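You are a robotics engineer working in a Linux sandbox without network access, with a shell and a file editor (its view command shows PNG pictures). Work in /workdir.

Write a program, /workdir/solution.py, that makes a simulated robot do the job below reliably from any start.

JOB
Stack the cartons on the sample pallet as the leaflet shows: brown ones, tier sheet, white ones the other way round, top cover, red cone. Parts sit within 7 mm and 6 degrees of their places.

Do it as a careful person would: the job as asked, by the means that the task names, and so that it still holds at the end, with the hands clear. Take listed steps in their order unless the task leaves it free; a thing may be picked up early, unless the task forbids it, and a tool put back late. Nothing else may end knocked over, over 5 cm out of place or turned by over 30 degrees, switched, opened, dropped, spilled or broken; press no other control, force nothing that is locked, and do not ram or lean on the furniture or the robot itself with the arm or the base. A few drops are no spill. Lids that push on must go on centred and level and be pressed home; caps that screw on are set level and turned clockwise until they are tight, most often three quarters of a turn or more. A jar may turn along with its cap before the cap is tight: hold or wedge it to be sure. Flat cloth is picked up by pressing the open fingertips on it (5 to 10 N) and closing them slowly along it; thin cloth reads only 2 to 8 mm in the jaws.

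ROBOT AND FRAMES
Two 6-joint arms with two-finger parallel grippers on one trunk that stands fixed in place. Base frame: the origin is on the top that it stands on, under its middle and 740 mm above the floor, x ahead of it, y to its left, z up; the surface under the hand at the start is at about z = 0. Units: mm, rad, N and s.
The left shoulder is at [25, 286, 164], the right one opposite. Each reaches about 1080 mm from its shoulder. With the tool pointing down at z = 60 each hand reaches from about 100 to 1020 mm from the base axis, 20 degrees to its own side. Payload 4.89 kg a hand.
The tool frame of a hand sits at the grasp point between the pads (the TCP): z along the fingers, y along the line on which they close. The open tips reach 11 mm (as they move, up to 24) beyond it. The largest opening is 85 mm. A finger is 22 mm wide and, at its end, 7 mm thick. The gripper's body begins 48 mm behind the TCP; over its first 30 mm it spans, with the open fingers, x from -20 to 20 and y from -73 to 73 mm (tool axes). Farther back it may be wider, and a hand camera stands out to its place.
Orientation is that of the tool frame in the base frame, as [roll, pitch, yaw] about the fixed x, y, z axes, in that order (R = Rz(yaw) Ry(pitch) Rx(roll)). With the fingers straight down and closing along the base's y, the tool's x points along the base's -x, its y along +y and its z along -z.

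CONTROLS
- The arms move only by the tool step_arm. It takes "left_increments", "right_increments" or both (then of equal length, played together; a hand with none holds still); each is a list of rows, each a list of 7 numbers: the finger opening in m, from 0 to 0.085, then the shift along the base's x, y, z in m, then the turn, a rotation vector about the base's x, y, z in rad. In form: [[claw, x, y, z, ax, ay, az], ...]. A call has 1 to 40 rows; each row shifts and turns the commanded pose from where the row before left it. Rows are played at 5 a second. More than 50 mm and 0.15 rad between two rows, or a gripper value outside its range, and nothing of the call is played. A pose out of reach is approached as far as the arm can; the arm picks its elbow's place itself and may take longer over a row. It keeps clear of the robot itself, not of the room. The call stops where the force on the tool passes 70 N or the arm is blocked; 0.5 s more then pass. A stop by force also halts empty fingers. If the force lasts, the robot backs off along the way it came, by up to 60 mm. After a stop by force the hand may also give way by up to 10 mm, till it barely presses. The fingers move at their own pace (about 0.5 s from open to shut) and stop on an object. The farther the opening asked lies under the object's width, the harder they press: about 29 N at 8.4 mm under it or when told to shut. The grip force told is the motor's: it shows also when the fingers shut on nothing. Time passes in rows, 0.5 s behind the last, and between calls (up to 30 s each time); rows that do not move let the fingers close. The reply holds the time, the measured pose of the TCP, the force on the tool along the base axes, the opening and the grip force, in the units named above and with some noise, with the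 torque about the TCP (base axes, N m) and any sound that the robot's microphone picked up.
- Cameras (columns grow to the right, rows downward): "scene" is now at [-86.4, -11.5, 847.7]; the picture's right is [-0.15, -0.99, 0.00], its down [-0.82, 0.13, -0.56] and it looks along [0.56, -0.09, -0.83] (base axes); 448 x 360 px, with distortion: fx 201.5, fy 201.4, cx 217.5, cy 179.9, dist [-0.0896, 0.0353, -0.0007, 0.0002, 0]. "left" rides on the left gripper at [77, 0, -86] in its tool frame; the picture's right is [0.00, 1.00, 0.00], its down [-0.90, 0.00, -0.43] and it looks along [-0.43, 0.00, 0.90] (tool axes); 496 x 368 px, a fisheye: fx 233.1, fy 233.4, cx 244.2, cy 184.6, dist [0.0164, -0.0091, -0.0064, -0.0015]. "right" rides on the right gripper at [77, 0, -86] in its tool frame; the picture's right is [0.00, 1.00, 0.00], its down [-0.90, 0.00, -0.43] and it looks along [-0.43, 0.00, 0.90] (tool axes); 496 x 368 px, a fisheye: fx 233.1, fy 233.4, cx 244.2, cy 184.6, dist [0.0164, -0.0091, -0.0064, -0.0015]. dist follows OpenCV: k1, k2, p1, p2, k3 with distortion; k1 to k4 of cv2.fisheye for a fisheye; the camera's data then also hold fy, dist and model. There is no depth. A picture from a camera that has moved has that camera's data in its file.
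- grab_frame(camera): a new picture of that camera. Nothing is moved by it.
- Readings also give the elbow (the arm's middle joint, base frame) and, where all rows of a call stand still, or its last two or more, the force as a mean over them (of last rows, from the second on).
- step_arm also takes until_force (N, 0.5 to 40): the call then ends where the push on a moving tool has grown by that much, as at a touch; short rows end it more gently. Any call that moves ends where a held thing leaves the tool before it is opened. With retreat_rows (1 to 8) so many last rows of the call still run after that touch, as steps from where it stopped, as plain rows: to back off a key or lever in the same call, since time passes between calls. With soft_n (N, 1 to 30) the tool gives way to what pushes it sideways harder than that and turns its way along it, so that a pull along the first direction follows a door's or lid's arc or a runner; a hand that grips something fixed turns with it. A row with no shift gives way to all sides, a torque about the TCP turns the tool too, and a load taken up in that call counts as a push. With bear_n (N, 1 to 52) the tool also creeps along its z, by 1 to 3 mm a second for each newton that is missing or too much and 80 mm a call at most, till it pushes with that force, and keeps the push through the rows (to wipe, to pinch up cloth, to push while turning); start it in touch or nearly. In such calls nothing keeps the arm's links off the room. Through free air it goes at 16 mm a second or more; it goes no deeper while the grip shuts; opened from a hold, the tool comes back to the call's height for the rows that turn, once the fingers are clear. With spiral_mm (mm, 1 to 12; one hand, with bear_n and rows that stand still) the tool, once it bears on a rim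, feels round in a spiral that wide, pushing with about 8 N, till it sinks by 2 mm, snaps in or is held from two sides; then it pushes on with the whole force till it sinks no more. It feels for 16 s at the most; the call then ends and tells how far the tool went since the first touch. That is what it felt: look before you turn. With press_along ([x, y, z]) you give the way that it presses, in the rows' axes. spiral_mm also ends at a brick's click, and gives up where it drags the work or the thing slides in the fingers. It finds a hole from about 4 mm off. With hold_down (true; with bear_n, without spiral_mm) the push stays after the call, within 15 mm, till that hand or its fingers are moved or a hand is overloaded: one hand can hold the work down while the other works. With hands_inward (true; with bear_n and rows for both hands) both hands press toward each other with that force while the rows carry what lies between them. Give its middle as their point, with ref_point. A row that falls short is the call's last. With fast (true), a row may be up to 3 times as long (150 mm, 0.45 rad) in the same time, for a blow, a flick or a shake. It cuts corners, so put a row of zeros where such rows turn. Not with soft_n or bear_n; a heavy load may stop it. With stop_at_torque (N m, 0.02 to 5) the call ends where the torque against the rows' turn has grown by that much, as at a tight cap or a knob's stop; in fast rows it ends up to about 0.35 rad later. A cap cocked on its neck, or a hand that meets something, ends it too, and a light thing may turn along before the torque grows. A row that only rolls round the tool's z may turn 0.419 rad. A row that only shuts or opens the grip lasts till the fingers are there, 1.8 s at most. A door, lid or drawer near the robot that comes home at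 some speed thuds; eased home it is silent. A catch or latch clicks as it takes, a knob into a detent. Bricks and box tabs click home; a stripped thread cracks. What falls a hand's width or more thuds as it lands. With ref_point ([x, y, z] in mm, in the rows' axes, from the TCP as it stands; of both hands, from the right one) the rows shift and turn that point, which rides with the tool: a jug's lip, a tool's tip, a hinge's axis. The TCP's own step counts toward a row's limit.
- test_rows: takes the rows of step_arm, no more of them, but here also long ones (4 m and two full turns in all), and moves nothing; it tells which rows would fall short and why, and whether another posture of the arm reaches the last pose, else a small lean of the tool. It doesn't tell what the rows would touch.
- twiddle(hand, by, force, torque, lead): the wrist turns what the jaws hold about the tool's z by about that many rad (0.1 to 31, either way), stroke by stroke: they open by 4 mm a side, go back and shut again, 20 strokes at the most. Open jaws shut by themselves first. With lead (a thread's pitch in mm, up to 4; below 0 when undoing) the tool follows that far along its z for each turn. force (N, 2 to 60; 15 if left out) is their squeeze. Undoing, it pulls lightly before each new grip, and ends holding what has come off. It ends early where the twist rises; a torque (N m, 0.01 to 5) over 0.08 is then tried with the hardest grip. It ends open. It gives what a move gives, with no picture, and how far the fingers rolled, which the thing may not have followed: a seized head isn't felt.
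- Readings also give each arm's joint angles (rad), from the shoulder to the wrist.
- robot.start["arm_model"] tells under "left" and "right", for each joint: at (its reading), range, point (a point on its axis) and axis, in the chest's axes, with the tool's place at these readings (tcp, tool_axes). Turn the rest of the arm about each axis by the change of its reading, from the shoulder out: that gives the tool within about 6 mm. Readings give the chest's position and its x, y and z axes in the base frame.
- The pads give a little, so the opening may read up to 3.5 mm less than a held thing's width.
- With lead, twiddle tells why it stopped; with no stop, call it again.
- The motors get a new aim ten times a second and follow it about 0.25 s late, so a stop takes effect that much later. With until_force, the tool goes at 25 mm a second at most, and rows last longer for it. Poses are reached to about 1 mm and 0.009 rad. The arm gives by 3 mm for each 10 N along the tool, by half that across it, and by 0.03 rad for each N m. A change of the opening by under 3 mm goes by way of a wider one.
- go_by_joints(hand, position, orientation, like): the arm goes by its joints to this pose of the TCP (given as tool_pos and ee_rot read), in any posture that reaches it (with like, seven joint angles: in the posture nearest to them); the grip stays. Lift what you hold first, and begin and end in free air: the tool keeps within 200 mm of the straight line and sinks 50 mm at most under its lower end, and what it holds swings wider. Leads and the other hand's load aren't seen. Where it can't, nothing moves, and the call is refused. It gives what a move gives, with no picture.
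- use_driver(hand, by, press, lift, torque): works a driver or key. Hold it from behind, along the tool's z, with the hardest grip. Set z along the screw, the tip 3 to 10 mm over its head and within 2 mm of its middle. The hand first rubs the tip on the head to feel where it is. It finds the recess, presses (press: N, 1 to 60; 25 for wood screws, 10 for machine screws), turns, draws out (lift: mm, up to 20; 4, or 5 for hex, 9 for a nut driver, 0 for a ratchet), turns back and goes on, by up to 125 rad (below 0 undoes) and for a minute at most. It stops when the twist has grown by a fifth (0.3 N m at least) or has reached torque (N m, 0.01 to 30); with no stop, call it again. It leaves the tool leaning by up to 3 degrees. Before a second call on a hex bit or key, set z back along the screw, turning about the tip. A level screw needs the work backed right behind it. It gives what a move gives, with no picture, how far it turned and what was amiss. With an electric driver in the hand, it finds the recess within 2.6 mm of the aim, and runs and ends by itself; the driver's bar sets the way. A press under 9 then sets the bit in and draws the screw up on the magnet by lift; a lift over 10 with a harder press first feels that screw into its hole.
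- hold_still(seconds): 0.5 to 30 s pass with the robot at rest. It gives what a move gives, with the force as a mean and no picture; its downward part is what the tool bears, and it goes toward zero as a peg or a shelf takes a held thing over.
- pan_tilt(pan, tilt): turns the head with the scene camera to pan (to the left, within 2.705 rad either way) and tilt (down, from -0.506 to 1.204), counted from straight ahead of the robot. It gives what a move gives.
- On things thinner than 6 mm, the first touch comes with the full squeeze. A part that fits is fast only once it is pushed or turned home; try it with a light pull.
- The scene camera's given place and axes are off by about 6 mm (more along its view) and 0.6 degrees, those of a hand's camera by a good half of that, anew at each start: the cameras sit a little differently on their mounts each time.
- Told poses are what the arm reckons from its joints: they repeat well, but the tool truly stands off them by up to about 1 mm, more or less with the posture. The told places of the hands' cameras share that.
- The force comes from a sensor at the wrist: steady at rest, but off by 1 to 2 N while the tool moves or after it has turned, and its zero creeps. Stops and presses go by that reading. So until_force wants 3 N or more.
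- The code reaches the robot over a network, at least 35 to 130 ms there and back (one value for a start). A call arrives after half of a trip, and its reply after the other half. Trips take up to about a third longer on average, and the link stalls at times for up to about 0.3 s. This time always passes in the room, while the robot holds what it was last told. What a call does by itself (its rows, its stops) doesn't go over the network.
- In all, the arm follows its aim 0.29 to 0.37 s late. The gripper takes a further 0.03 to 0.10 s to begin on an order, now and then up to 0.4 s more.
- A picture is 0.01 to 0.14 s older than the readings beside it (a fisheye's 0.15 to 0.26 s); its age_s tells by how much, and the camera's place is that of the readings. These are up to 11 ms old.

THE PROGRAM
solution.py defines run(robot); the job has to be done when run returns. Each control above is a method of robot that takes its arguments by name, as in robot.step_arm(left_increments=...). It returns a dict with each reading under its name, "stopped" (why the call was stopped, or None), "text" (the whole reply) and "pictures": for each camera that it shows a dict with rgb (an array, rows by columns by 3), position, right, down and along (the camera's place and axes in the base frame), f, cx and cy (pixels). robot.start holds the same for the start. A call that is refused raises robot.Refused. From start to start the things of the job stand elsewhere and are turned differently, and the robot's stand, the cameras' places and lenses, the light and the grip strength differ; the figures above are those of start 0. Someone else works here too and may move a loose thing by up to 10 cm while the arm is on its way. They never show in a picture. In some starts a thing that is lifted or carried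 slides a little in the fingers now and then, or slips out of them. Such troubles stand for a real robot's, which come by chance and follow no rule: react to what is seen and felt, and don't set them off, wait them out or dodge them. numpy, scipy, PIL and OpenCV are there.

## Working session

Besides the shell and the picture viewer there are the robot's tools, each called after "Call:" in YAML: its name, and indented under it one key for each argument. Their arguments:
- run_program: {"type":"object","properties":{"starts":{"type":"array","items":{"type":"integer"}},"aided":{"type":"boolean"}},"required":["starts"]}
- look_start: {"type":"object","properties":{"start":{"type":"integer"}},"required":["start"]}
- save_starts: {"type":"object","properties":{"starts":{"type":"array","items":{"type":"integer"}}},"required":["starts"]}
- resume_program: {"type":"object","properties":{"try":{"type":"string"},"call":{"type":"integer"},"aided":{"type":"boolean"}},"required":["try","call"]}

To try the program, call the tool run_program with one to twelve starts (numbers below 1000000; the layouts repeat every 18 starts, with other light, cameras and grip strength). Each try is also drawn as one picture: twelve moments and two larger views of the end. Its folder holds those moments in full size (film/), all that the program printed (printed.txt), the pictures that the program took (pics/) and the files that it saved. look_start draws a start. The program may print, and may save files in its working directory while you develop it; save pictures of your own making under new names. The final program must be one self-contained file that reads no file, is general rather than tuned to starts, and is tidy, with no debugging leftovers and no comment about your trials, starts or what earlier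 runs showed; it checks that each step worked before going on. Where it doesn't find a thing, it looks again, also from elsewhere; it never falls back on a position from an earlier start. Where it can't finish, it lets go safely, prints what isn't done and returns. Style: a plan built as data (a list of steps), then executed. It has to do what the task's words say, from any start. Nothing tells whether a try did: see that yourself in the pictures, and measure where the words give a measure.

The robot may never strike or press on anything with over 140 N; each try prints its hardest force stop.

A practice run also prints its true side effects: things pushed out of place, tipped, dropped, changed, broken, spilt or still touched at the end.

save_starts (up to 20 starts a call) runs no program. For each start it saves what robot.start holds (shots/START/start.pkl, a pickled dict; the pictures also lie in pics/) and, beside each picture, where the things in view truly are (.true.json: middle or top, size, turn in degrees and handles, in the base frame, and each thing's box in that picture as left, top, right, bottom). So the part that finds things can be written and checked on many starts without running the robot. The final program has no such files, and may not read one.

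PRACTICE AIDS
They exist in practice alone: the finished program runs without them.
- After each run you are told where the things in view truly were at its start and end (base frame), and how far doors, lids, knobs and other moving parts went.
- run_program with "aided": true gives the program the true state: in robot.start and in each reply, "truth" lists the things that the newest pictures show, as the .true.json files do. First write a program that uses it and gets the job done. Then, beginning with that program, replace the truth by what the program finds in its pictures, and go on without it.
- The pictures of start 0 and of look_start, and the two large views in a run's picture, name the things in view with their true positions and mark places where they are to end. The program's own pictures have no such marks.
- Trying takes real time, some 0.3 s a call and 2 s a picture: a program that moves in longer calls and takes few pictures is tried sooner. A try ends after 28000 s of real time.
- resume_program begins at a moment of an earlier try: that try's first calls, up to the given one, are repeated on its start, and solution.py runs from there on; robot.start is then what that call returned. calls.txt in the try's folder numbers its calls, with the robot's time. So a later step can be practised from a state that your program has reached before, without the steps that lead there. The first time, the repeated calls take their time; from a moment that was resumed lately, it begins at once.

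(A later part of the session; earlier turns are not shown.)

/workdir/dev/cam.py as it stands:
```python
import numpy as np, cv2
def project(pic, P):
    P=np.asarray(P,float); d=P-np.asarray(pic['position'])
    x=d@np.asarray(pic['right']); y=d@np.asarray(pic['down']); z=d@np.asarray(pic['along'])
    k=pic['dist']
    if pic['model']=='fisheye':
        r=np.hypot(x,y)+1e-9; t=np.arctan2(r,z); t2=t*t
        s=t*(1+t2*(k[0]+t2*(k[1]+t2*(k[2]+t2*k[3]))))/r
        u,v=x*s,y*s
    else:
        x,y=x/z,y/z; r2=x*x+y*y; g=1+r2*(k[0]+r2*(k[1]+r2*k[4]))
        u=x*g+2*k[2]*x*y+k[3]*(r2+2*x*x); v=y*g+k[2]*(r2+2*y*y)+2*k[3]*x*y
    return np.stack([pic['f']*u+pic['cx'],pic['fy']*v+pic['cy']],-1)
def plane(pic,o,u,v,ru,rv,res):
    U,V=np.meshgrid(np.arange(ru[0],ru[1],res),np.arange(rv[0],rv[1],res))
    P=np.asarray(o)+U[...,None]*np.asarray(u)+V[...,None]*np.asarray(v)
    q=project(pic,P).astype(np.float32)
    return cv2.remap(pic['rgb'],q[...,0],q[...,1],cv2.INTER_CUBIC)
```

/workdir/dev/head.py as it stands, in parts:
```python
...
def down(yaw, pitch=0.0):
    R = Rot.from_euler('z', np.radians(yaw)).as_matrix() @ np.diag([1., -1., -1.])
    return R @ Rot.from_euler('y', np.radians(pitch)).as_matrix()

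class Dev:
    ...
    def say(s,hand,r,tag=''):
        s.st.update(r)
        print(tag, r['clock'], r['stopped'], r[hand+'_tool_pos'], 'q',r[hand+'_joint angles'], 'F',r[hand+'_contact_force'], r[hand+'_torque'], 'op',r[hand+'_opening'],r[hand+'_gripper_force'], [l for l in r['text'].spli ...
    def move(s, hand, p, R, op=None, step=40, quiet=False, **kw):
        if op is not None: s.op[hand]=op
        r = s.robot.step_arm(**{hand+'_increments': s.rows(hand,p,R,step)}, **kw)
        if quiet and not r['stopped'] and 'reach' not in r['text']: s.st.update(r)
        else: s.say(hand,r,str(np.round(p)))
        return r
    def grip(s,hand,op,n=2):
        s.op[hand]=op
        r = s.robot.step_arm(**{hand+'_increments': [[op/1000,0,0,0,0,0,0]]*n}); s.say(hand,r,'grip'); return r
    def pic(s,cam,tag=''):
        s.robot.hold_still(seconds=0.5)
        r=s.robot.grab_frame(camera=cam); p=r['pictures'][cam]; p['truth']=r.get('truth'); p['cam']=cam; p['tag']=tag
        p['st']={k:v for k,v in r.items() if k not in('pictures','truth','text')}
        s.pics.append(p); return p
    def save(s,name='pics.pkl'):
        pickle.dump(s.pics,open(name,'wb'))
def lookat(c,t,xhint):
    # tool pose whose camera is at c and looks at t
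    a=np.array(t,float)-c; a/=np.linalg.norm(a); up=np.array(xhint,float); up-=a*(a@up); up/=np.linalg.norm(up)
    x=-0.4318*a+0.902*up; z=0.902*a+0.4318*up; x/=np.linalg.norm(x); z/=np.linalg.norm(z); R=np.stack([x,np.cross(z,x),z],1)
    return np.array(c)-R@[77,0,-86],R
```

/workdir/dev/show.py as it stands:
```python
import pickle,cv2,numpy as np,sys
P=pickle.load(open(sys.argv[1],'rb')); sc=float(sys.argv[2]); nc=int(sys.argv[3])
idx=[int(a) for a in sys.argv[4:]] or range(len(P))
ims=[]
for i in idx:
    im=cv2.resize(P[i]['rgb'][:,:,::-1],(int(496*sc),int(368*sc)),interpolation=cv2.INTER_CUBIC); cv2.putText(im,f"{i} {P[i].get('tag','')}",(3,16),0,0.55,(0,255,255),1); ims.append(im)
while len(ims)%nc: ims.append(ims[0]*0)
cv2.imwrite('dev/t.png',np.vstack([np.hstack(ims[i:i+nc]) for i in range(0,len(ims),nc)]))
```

View /workdir/dev/t.png

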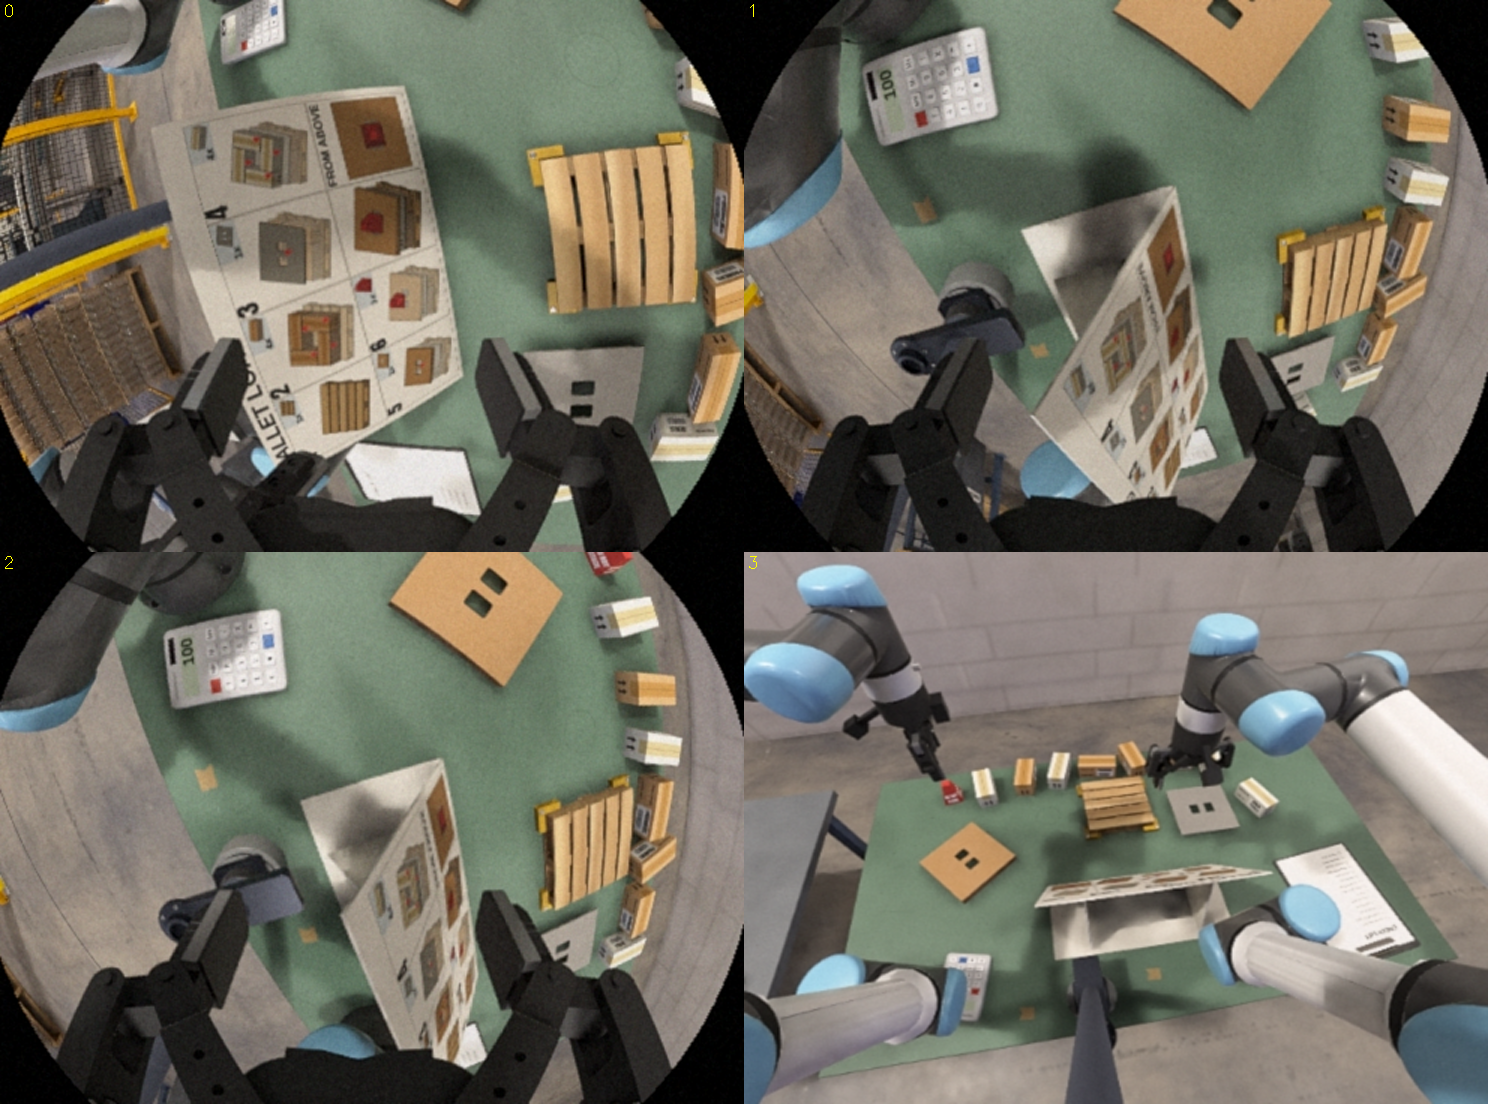

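```bash
cd /workdir; cat >> dev/cam.py <<'E'
def tri(obs,p0=(300,0,50)):
    from scipy.optimize import least_squares
    r=least_squares(lambda p:np.concatenate([project(pic,p)-uv for pic,uv in obs]),np.array(p0,float))
    return r.x.round(1),np.abs(r.fun).max().round(1)
E
python3 -c "
import pickle,sys;sys.path.insert(0,'dev')
from cam import *
P=pickle.load(open('runs/005_start12/pics.pkl','rb'))
f=lambda i,u,v:(P[i],(np.array([u,v])+.5)/1.5-.5)
print(tri([f(0,153,126),f(1,287,416),f(2,341,360)],(150,60,260)))
print(tri([f(0,404,86),f(1,429,186),f(2,442,206)],(280,60,0)))
print(tri([f(1,277,230),f(2,301,248)],(100,60,0)))
print('bracket',tri([f(1,281,337),f(2,302,357)],(50,0,100)), tri([f(1,166,360),f(2,175,370)],(-100,0,100)))
"
cat dev/head.py > solution.py; cat >> solution.py <<'E'
def run(robot):
    D=Dev(robot)
    L=[t for t in D.T if t['name']=='leaflet'][0]
    def gp(c,yaw,off,back=0,phi=35):
        a = np.radians(yaw-90); phi=np.radians(phi)
        n = np.array([np.cos(a), np.sin(a), 0]); s = np.array([-np.sin(a), np.cos(a), 0])
        dn=n*np.cos(np.radians(62))-np.array([0,0,np.sin(np.radians(62))])
        z=dn*np.cos(phi)-s*np.sin(phi); x=s*np.cos(phi)+dn*np.sin(phi)
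        top=np.array([c[0],c[1],264])-44*n+off*s
        return top+dn*8-z*back, np.stack([x,np.cross(z,x),z],1)
    c=np.array(L['centre']); off=60; phi=20
    D.move('left',[420,200,330],down(100))
    D.move('left',*gp(c,L['yaw'],off,100,phi),op=60); D.pic('left'); D.pic('scene')
    D.move('left',*gp(c,L['yaw'],off,0,phi),step=15); D.pic('left')
    D.grip('left',0); D.pic('left')
    D.say('left',robot.hold_still(seconds=1))
    for d,y in [([0,30,0],0),([0,60,0],0),([30,60,0],0),([30,60,0],10),([30,60,2],10),([30,60,5],10),([30,60,10],10),([30,60,20],10),([30,120,20],10),([30,120,0],10)]:
        D.move('left',*[(a+[0,0,d[2]] if a.ndim==1 else a) for a in gp(c+d,L['yaw']+y,off,0,phi)],step=10)
        D.say('left',robot.hold_still(seconds=1))
        p=D.pic('scene'); print([t for t in p['truth'] if t['name']=='leaflet'])
    D.grip('left',60)
    D.move('left',*gp(c+d,L['yaw']+y,off,100,phi)); D.pic('left')
    D.save()
E
```

```text
(array([136.4,  67.5, 264.2]), np.float64(1.2))
(array([285.8,  64.6,   3.2]), np.float64(0.5))
(array([97.1, 70.7,  9.3]), np.float64(0.2))
bracket (array([ 54.1, -49.5,  62.4]), np.float64(0.6)) (array([-78.1,  12.4, 119. ]), np.float64(1.7))
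```

Call:
run_program:
  starts: [12]
  aided: true

```text
start 12: the program ran to its end; ended at 59 s after 57 calls; force stops 0; side effects: none; picture: runs/006_start12/film.png
truly, at the start (base frame, mm): pourer carton middle [689.0, -231.0, 28.0], turned -170.0 degrees; pourer carton middle [677.0, -121.0, 28.0], turned 81.0 degrees; pourer carton middle [666.0, -361.0, 28.0], turned -92.0 degrees; pourer carton middle [669.0, 96.0, 28.0], turned 173.0 degrees; seal carton middle [644.0, 215.0, 28.0], turned -172.0 degrees; seal carton middle [643.0, -467.0, 28.0], turned 171.0 degrees; seal carton middle [678.0, -7.0, 28.0], turned -15.0 degrees; seal carton middle [473.0, -551.0, 28.0], turned 21.0 degrees; small tier sheet middle [465.0, -385.0, 20.0], turned 90.0 degrees; top cover middle [398.0, 262.0, 12.0], turned 41.0 degrees; warning cone middle [646.0, 318.0, 35.0], turned 10.0 degrees; leaflet middle [191.0, -144.0, 133.0], turned 89.0 degrees; sample pallet middle [520.0, -150.0, 18.0], turned 90.0 degrees
truly, at the end (base frame, mm): pourer carton middle [689.0, -231.0, 28.0], turned -170.0 degrees; pourer carton middle [677.0, -121.0, 28.0], turned 81.0 degrees; pourer carton middle [666.0, -361.0, 28.0], turned -92.0 degrees; pourer carton middle [669.0, 96.0, 28.0], turned 173.0 degrees; seal carton middle [644.0, 215.0, 28.0], turned -172.0 degrees; seal carton middle [643.0, -467.0, 28.0], turned 171.0 degrees; seal carton middle [678.0, -7.0, 28.0], turned -15.0 degrees; seal carton middle [473.0, -551.0, 28.0], turned 21.0 degrees; small tier sheet middle [465.0, -385.0, 20.0], turned 90.0 degrees; top cover middle [398.0, 262.0, 12.0], turned 41.0 degrees; warning cone middle [646.0, 318.0, 35.0], turned 10.0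 degrees; leaflet middle [219.0, -24.0, 133.0], turned 99.0 degrees; sample pallet middle [520.0, -150.0, 18.0], turned 90.0 degrees; calculator middle [70.0, 270.0, 10.0], turned 78.0 degrees
 'yaw': 99.0, 'tilt': 3, 'foot_top_z': [0.0, 275.0]}]
[172. -31. 262.] 35.9 None [172.0, -30.8, 262.2] q [1.23, -0.201, 0.0, 2.197, 2.461, 1.948, -0.363] F [2.1, -0.5, -5.3] [0.18, 0.21, -0.04] op 2.8 30.4 []
 37.5 None [171.9, -30.9, 262.0] q [1.232, -0.199, 0.0, 2.196, 2.459, 1.951, -0.361] F [2.5, -1.1, -5.5] [0.22, 0.27, -0.04] op 2.8 30.5 []
[{'name': 'leaflet', 'centre': [224.0, -84.0, 141.0], 'size': [420.0, 193.0, 265.0], 'yaw': 99.0, 'tilt': 2, 'foot_top_z': [4.0, 277.0]}]
[172. -31. 267.] 39.5 None [172.0, -31.0, 266.8] q [1.232, -0.206, 0.0, 2.19, 2.452, 1.951, -0.361] F [2.7, -0.5, -5.3] [0.16, 0.28, -0.12] op 2.8 30.7 []
 41.1 None [172.0, -30.9, 266.9] q [1.232, -0.206, 0.0, 2.19, 2.452, 1.951, -0.361] F [2.5, -0.3, -5.5] [0.13, 0.24, -0.11] op 2.8 30.2 []
[{'name': 'leaflet', 'centre': [224.0, -84.0, 146.0], 'size': [420.0, 193.0, 265.0], 'yaw': 99.0, 'tilt': 2, 'foot_top_z': [8.0, 284.0]}]
[172. -31. 277.] 43.4 None [171.3, -31.0, 277.4] q [1.234, -0.218, 0.0, 2.171, 2.421, 1.953, -0.36] F [2.4, -0.1, -5.4] [0.13, 0.26, -0.12] op 2.8 30.3 []
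 44.9 None [171.3, -31.0, 277.4] q [1.234, -0.218, 0.0, 2.171, 2.421, 1.953, -0.36] F [2.9, -0.5, -5.2] [0.17, 0.32, -0.11] op 2.8 31.0 []
[{'name': 'leaflet', 'centre': [223.0, -84.0, 157.0], 'size': [420.0, 193.0, 265.0], 'yaw': 99.0, 'tilt': 2, 'foot_top_z': [19.0, 294.0]}]
[172.  29. 277.] 47.9 None [172.1, 28.3, 276.5] q [1.171, -0.387, 0.0, 2.29, 2.389, 1.93, -0.415] F [2.9, -0.9, -5.3] [0.22, 0.31, -0.06] op 2.8 30.3 []
 49.5 None [171.9, 28.5, 276.8] q [1.171, -0.389, 0.0, 2.29, 2.388, 1.93, -0.414] F [3.3, -0.6, -4.8] [0.2, 0.39, -0.1] op 2.8 30.9 []
[{'name': 'leaflet', 'centre': [224.0, -24.0, 156.0], 'size': [420.0, 193.0, 265.0], 'yaw': 99.0, 'tilt': 2, 'foot_top_z': [19.0, 293.0]}]
[172.  29. 257.] 51.7 None [172.4, 29.2, 257.7] q [1.164, -0.372, 0.0, 2.33, 2.445, 1.922, -0.428] F [2.6, -0.8, -5.1] [0.2, 0.24, -0.07] op 2.8 30.8 []
 53.3 None [172.4, 29.3, 257.6] q [1.164, -0.372, 0.0, 2.33, 2.445, 1.922, -0.428] F [2.3, -0.9, -4.8] [0.23, 0.25, -0.03] op 2.8 29.9 []
[{'name': 'leaflet', 'centre': [224.0, -23.0, 136.0], 'size': [420.0, 193.0, 265.0], 'yaw': 99.0, 'tilt': 2, 'foot_top_z': [0.0, 273.0]}]
grip 56.1 None [172.6, 29.0, 256.7] q [1.164, -0.37, 0.0, 2.33, 2.447, 1.92, -0.428] F [2.5, -0.6, -2.4] [0.04, 0.14, -0.06] op 60.8 0.1 []
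[123.  56. 340.] 57.5 None [122.6, 55.7, 340.3] q [1.299, -0.51, 0.0, 2.173, 2.103, 1.979, -0.3] F [2.6, 0.0, -3.1] [-0.07, 0.09, -0.14] op 60.8 0.0 []
```

```bash
cd /workdir; head -18 runs/006_start12/printed.txt | sed 's/q \[[^]]*\]//; s/.size.: \[[^]]*\]//' ; python3 dev/show.py runs/006_start12/pics.pkl 1.0 3 0 1 2 3 4 13
```

```text
[420 200 330] 2.7 None [420.2, 200.7, 329.7]  F [2.2, -0.3, -1.0] [0.13, 0.3, -0.02] op 85.2 0.1 []
[108. -48. 340.] 5.5 None [108.0, -48.5, 340.0]  F [2.7, -0.4, -3.0] [-0.03, 0.14, -0.14] op 60.5 0.0 []
[152. -83. 257.] 9.9 None [151.7, -83.3, 255.9]  F [2.4, -0.5, -2.2] [0.02, 0.14, -0.12] op 60.5 0.0 []
grip 12.7 None [151.6, -83.2, 256.1]  F [1.5, -0.7, -2.2] [0.01, 0.01, -0.09] op 2.8 30.5 []
 15.4 None [151.6, -83.2, 256.1]  F [2.0, -0.7, -2.3] [0.05, 0.06, -0.09] op 2.8 30.7 []
[152. -53. 257.] 16.8 None [152.8, -54.4, 257.2]  F [2.9, -0.9, -2.7] [-0.1, 0.21, -0.2] op 2.8 30.1 []
 18.3 None [152.6, -54.4, 257.1]  F [2.6, -0.5, -2.8] [-0.01, 0.13, -0.15] op 2.8 30.7 []
[{'name': 'leaflet', 'centre': [195.0, -115.0, 136.0], , 'yaw': 89.0, 'tilt': 2, 'foot_top_z': [0.0, 272.0]}]
[152. -23. 257.] 21.0 None [152.1, -23.0, 257.2]  F [2.6, -1.1, -2.7] [-0.04, 0.18, -0.14] op 2.8 30.3 []
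 22.5 None [151.9, -23.0, 257.1]  F [2.1, -1.1, -2.9] [0.06, 0.13, -0.15] op 2.8 31.0 []
[{'name': 'leaflet', 'centre': [194.0, -84.0, 136.0], , 'yaw': 89.0, 'tilt': 2, 'foot_top_z': [0.0, 272.0]}]
[182. -23. 257.] 24.9 None [181.6, -22.6, 257.3]  F [1.3, -0.5, -2.1] [0.31, 0.11, -0.04] op 2.8 30.8 []
 26.5 None [181.6, -22.6, 257.1]  F [2.0, -0.8, -2.7] [-0.03, 0.11, -0.18] op 2.8 30.2 []
[{'name': 'leaflet', 'centre': [224.0, -83.0, 136.0], , 'yaw': 89.0, 'tilt': 2, 'foot_top_z': [0.0, 272.0]}]
[172. -31. 257.] 28.7 None [171.8, -31.0, 256.3]  F [2.3, -0.7, -2.8] [0.09, 0.03, -0.15] op 2.8 30.4 []
 30.3 None [171.9, -31.0, 256.4]  F [2.2, -0.4, -3.2] [0.02, 0.03, -0.16] op 3.2 30.4 []
[{'name': 'leaflet', 'centre': [224.0, -83.0, 136.0], , 'yaw': 99.0, 'tilt': 2, 'foot_top_z': [0.0, 271.0]}]
[172. -31. 259.] 32.3 None [172.0, -30.9, 258.5]  F [3.3, -0.5, -4.9] [-0.02, 0.25, -0.12] op 2.8 30.4 []
```

View /workdir/dev/t.png

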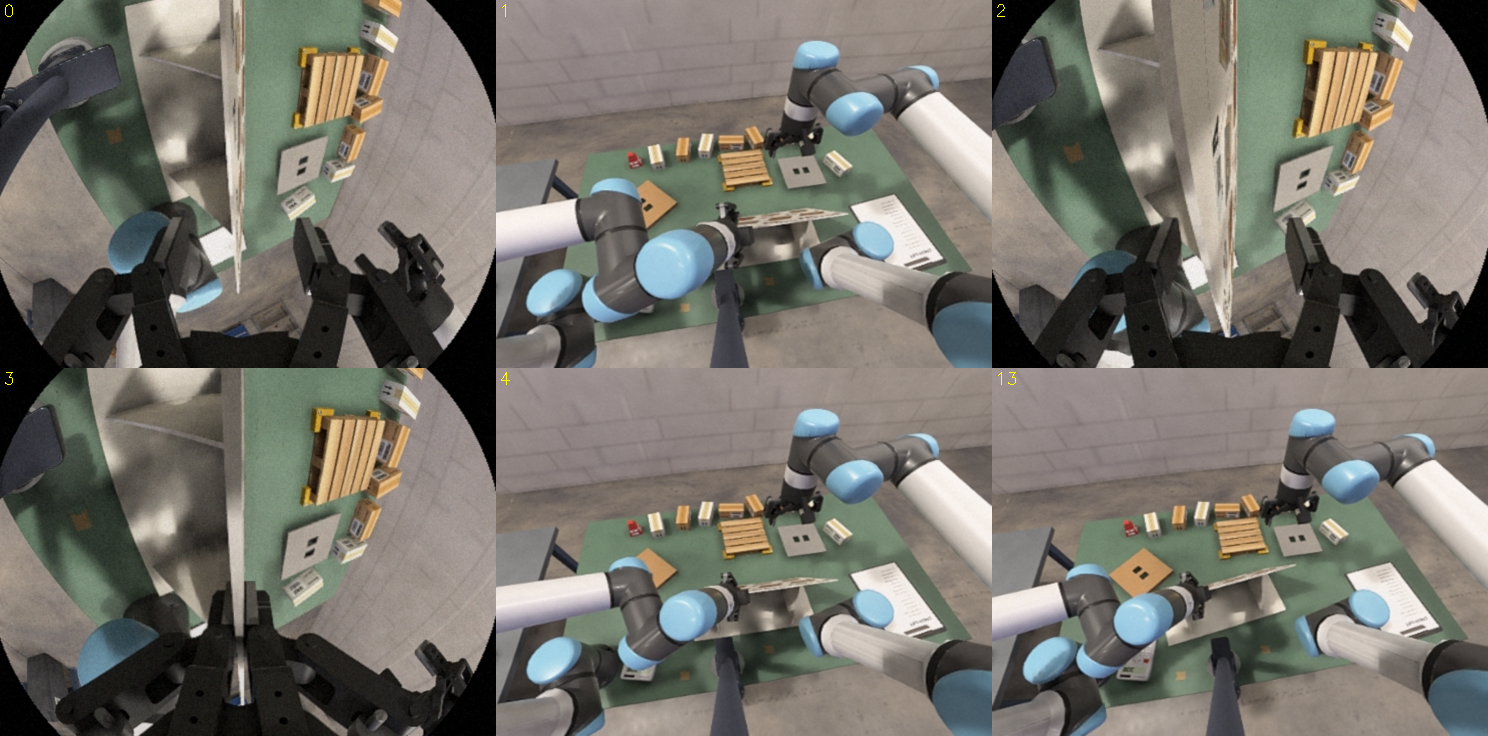

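```bash
cd /workdir; cat dev/head.py > solution.py; cat >> solution.py <<'E'
def run(robot):
    D=Dev(robot)
    T={t['name']:t for t in D.T}
    cone=np.array(T['warning cone']['centre']); cov=np.array(T['top cover']['centre']); sh=np.array(T['small tier sheet']['centre']); pal=np.array(T['sample pallet']['centre'])
    m=lambda *a,**k: D.move(*a,quiet=True,**k)
    m('left',[*cone[:2],150],down(193)); D.pic('left','cone')
    m('left',[*cone[:2],95],down(193)); D.pic('left','cone')
    u=np.array([np.cos(np.radians(13)),np.sin(np.radians(13)),0])
    m('left',*lookat(cone-u*130+[0,0,70],cone,[0,0,-1])) ; D.pic('left','cone')
    m('left',[380,210,180],down(180))
    m('left',[cov[0]+50,cov[1],130],down(180)); D.pic('left','cover')
    m('left',[cov[0]+60,cov[1],75],down(180)); D.pic('left','cover')
    m('left',[cov[0],cov[1],200],down(180))
    m('right',[sh[0]+50,sh[1],130],down(180)); D.pic('right','sheet')
    m('right',[sh[0]+60,sh[1],75],down(180)); D.pic('right','sheet')
    m('right',[sh[0]+50,sh[1],150],down(180))
    m('left',[400,250,200],down(180))
    m('right',[pal[0]+50,pal[1],150],down(180)); D.pic('right','pallet')
    m('right',[sh[0],sh[1],150],down(180),op=26)
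    m('right',[sh[0],sh[1],60],down(180)); D.pic('right','sheet')
    D.move('right',[sh[0],sh[1],0],down(180),until_force=5,step=5); D.pic('right','sheet')
    D.move('right',[sh[0],sh[1],29],down(180))
    D.grip('right',0)
    D.move('right',[sh[0],sh[1],120],down(180)); D.pic('right','sheet')
    D.move('right',[sh[0]+100,sh[1]+100,300],down(180)); D.pic('scene')
    D.move('right',[sh[0],sh[1],120],down(180))
    D.move('right',[sh[0],sh[1],29],down(180)); D.grip('right',26)
    m('right',[sh[0],sh[1],200],down(180)); 
    m('left',[cov[0],cov[1],150],down(180),op=26)
    m('left',[cov[0],cov[1],60],down(180))
    D.move('left',[cov[0],cov[1],29],down(180),until_force=5,step=5)
    D.grip('left',0)
    D.move('left',[cov[0],cov[1],120],down(180)); D.pic('left','cover')
    D.move('left',[520,0,420],down(180))
    m('right',[520,-300,250],down(270),op=85)
    m('right',[520,-250,280],down(270,-50))
    D.move('right',*lookat([520,-210,220],[520,0,410],[0,0,-1])); D.pic('right','under')
    D.move('right',*lookat([520,-140,250],[520,0,410],[0,0,-1])); D.pic('right','under')
    D.save()
E
```

```text
(no output)
```

Call:
run_program:
  starts: [2]
  aided: true

```text
start 2: the program ran to its end; ended at 72 s after 63 calls; force stops 0; side effects: load cover is still touched; picture: runs/007_start2/film.png
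truly, at the start (base frame, mm): pourer carton middle [660.0, -304.0, 28.0], turned -5.0 degrees; pourer carton middle [682.0, -15.0, 28.0], turned 79.0 degrees; pourer carton middle [647.0, -414.0, 28.0], turned 105.0 degrees; pourer carton middle [640.0, 91.0, 28.0], turned -174.0 degrees; seal carton middle [632.0, 190.0, 28.0], turned -177.0 degrees; seal carton middle [508.0, -577.0, 28.0], turned 137.0 degrees; seal carton middle [444.0, 342.0, 28.0], turned 25.0 degrees; seal carton middle [626.0, -610.0, 28.0], turned 80.0 degrees; small tier sheet middle [465.0, -385.0, 20.0], turned 90.0 degrees; top cover middle [465.0, 85.0, 12.0], turned 90.0 degrees; warning cone middle [452.0, 230.0, 35.0], turned 13.0 degrees; sample pallet middle [520.0, -150.0, 18.0], turned 90.0 degrees; leaflet middle [222.0, -122.0, 133.0], turned 102.0 degrees
truly, at the end (base frame, mm): pourer carton middle [660.0, -304.0, 28.0], turned -5.0 degrees; pourer carton middle [682.0, -15.0, 28.0], turned 79.0 degrees; pourer carton middle [647.0, -414.0, 28.0], turned 105.0 degrees; pourer carton middle [640.0, 91.0, 28.0], turned -174.0 degrees; seal carton middle [632.0, 190.0, 28.0], turned -177.0 degrees; seal carton middle [508.0, -577.0, 28.0], turned 137.0 degrees; seal carton middle [444.0, 342.0, 28.0], turned 25.0 degrees; seal carton middle [626.0, -610.0, 28.0], turned 80.0 degrees; small tier sheet middle [464.0, -385.0, 20.0], turned 90.0 degrees; top cover middle [518.0, 0.0, 403.0], turned 90.0 degrees; warning cone middle [452.0, 230.0, 35.0], turned 13.0 degrees; sample pallet middle [520.0, -150.0, 18.0], turned 90.0 degrees; leaflet middle [222.0, -122.0, 133.0], turned 102.0 degrees
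.8] [-0.08, 0.04, -0.02] op 25.5 0.2 ["stopped in row 10 (right hand): the force on the tool changed by as much as was asked; the commanded pose now lies on the row's line, as far along as the tool got"]
[ 465. -385.   29.] 37.9 None [465.2, -384.1, 28.3] q [-0.248, 0.12, 0.0, 2.384, 2.505, 1.571, -0.248] F [-0.3, 0.0, -0.6] [0.01, -0.06, -0.02] op 25.5 0.1 []
grip 39.2 None [465.2, -384.1, 28.2] q [-0.248, 0.122, 0.0, 2.384, 2.506, 1.571, -0.248] F [-0.4, 0.0, -0.6] [0.01, -0.06, -0.02] op 15.6 40.5 []
[ 465. -385.  120.] 40.5 None [464.4, -385.2, 120.4] q [-0.25, -0.089, 0.0, 2.271, 2.182, 1.571, -0.25] F [0.0, 1.0, -0.9] [-0.13, 0.0, -0.03] op 15.6 41.2 []
[ 565. -285.  300.] 43.5 None [564.7, -284.9, 300.0] q [0.002, 0.038, 0.0, 1.651, 1.688, 1.571, 0.002] F [-0.3, 0.8, -1.1] [-0.11, -0.07, -0.03] op 15.6 41.2 []
[ 465. -385.  120.] 46.5 None [465.6, -385.0, 120.3] q [-0.251, -0.089, 0.0, 2.272, 2.189, 1.567, -0.251] F [0.1, 0.8, -0.3] [-0.09, 0.02, -0.01] op 15.6 39.7 []
[ 465. -385.   29.] 47.8 None [464.3, -385.0, 28.8] q [-0.251, 0.117, 0.0, 2.391, 2.512, 1.569, -0.251] F [-0.3, 1.0, -0.8] [-0.13, -0.03, 0.01] op 15.6 40.6 []
grip 49.1 None [464.4, -385.0, 28.7] q [-0.251, 0.119, 0.0, 2.384, 2.499, 1.569, -0.251] F [-0.2, 0.3, -0.2] [-0.02, -0.03, 0.0] op 26.4 0.0 []
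[465.  85.  29.] 55.9 None [465.8, 85.3, 28.9] q [0.433, 0.353, 0.0, 2.059, 2.414, 1.571, 0.431] F [0.7, -0.5, 0.5] [0.06, 0.1, -0.02] op 26.0 0.1 []
grip 57.2 None [466.0, 85.2, 29.2] q [0.431, 0.353, 0.0, 2.054, 2.405, 1.569, 0.429] F [0.8, 0.2, 0.7] [-0.1, -0.03, -0.03] op 15.6 40.2 []
[465.  85. 120.] 58.5 None [464.9, 85.6, 119.4] q [0.431, 0.195, 0.0, 1.969, 2.164, 1.567, 0.436] F [-0.2, 0.4, -0.3] [-0.05, -0.01, -0.02] op 15.6 41.0 []
[520   0 420] 61.9 None [519.3, -0.2, 420.4] q [0.524, 0.302, 0.0, 1.031, 1.335, 1.571, 0.52] F [0.0, 0.4, 0.0] [-0.06, 0.0, -0.03] op 15.6 40.8 []
[ 520. -150.  318.] 69.0 None [519.9, -180.3, 306.7] q [-0.3, 0.182, 0.0, 1.834, 0.538, 0.3, -3.049] F [-4.2, -3.1, 0.0] [0.08, 0.18, -0.79] op 84.7 0.1 ['right hand out of reach, approached as far as the arm can: row 6 (row 6: joint 6 at its end (1 is at the shoulder); short by 6.0 mm and 0.07 rad)']
[520. -91. 355.] 71.0 None [519.6, -171.9, 310.5] q [-0.283, 0.188, 0.0, 1.824, 0.497, 0.284, -3.074] F [-4.2, -2.8, -0.5] [0.12, 0.17, -0.79] op 84.7 0.1 ['right hand out of reach, approached as far as the arm can: row 1 (row 1: joint 6 at its end (1 is at the shoulder); short by 16.0 mm and 0.105 rad)']
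```

```bash
cd /workdir; python3 dev/show.py runs/007_start2/pics.pkl 1.0 4
```

```text
(no output)
```

View /workdir/dev/t.png

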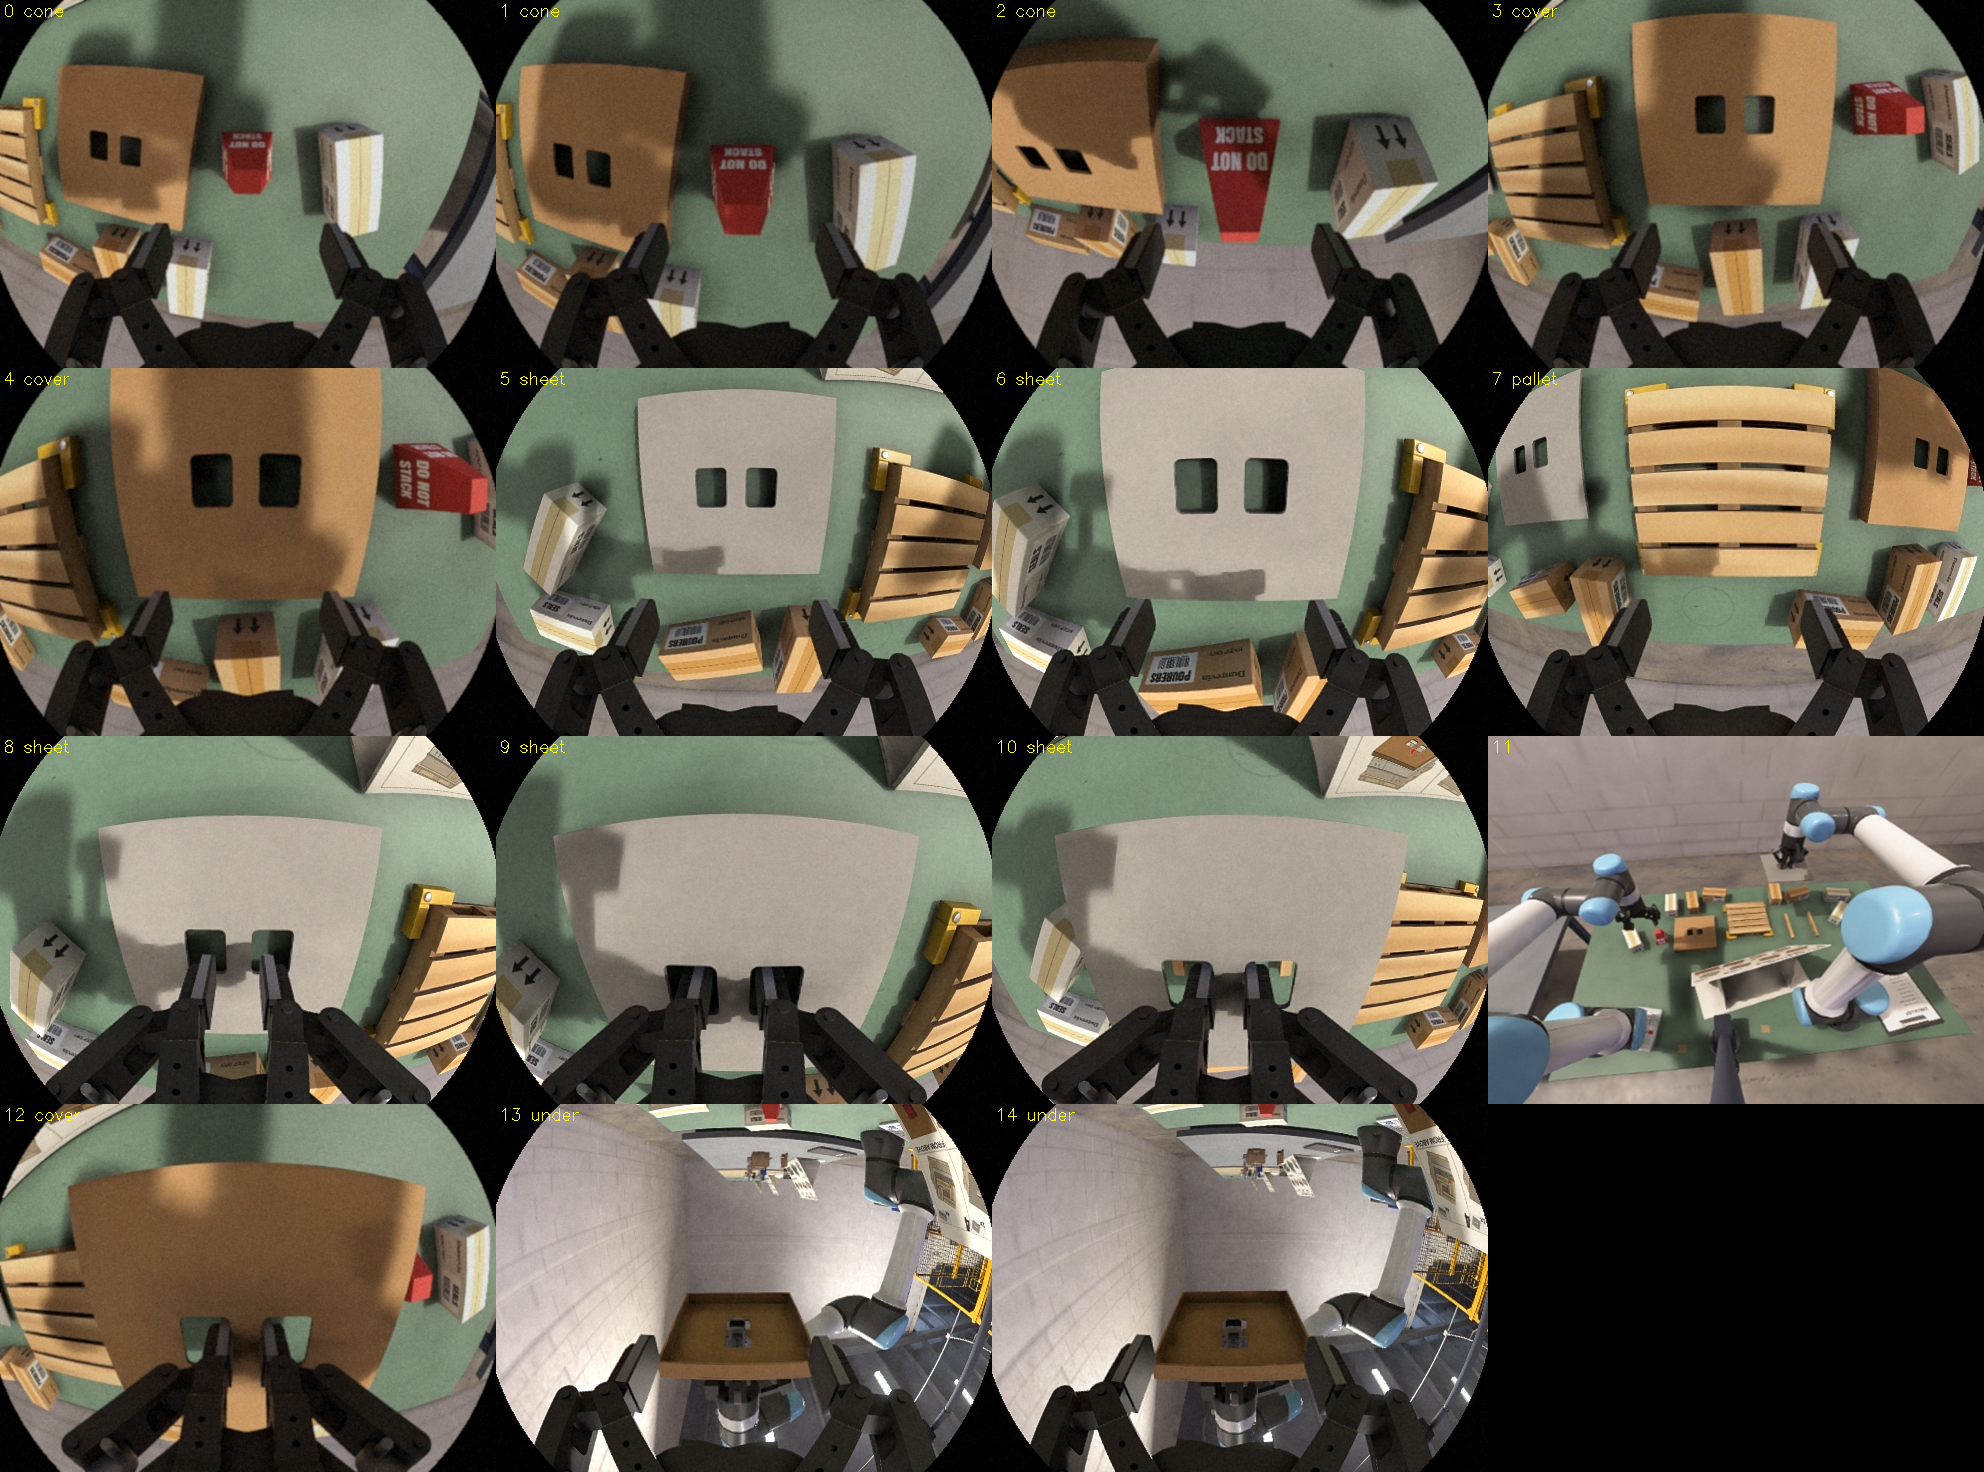

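```bash
cd /workdir; head -c 400 runs/007_start2/printed.txt; python3 -c "
import pickle,sys;sys.path.insert(0,'dev')
from cam import *
P=pickle.load(open('runs/007_start2/pics.pkl','rb'))
def grid(im,res,step=10):
    im=im[:,:,::-1].copy();n=im.shape[0]
    for k in range(-10,11):
        for j in range(-10,11): cv2.circle(im,(int(n/2+k*step/res),int(n/2+j*step/res)),1,(255,255,0),-1)
    return im
a=np.radians(13);u=np.array([np.cos(a),np.sin(a),0]);v=np.array([-u[1],u[0],0])
R=(-45,45);r=0.2
ims=[plane(P[1],[452,230,70],v,u,R,R,r),plane(P[4],[465,85,23],[0,1,0],[1,0,0],R,R,r),plane(P[6],[465,-385,22],[0,1,0],[1,0,0],R,R,r)]
ims=[grid(i,r) for i in ims]
im=plane(P[14],[518,0,391.5],[0,1,0],[1,0,0],(-99,99),(-99,99),0.44)
im=(255*(im/255.)**0.6).astype(np.uint8)
ims.append(im[:450,:450,::-1])
cv2.imwrite('dev/t.png',np.hstack(ims))
"
```

```text
[ 465. -385.    0.] 35.0 stopped in row 10 (right hand): the force on the tool changed by as much as was asked; the commanded pose now lies on the row's line, as far along as the tool got [465.4, -385.5, 24.0] q [-0.25, 0.134, 0.0, 2.388, 2.522, 1.571, -0.25] F [0.4, 0.7, 0.8] [-0.08, 0.04, -0.02] op 25.5 0.2 ["stopped in row 10 (right hand): the force on the tool changed by as much as was asked; 
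```

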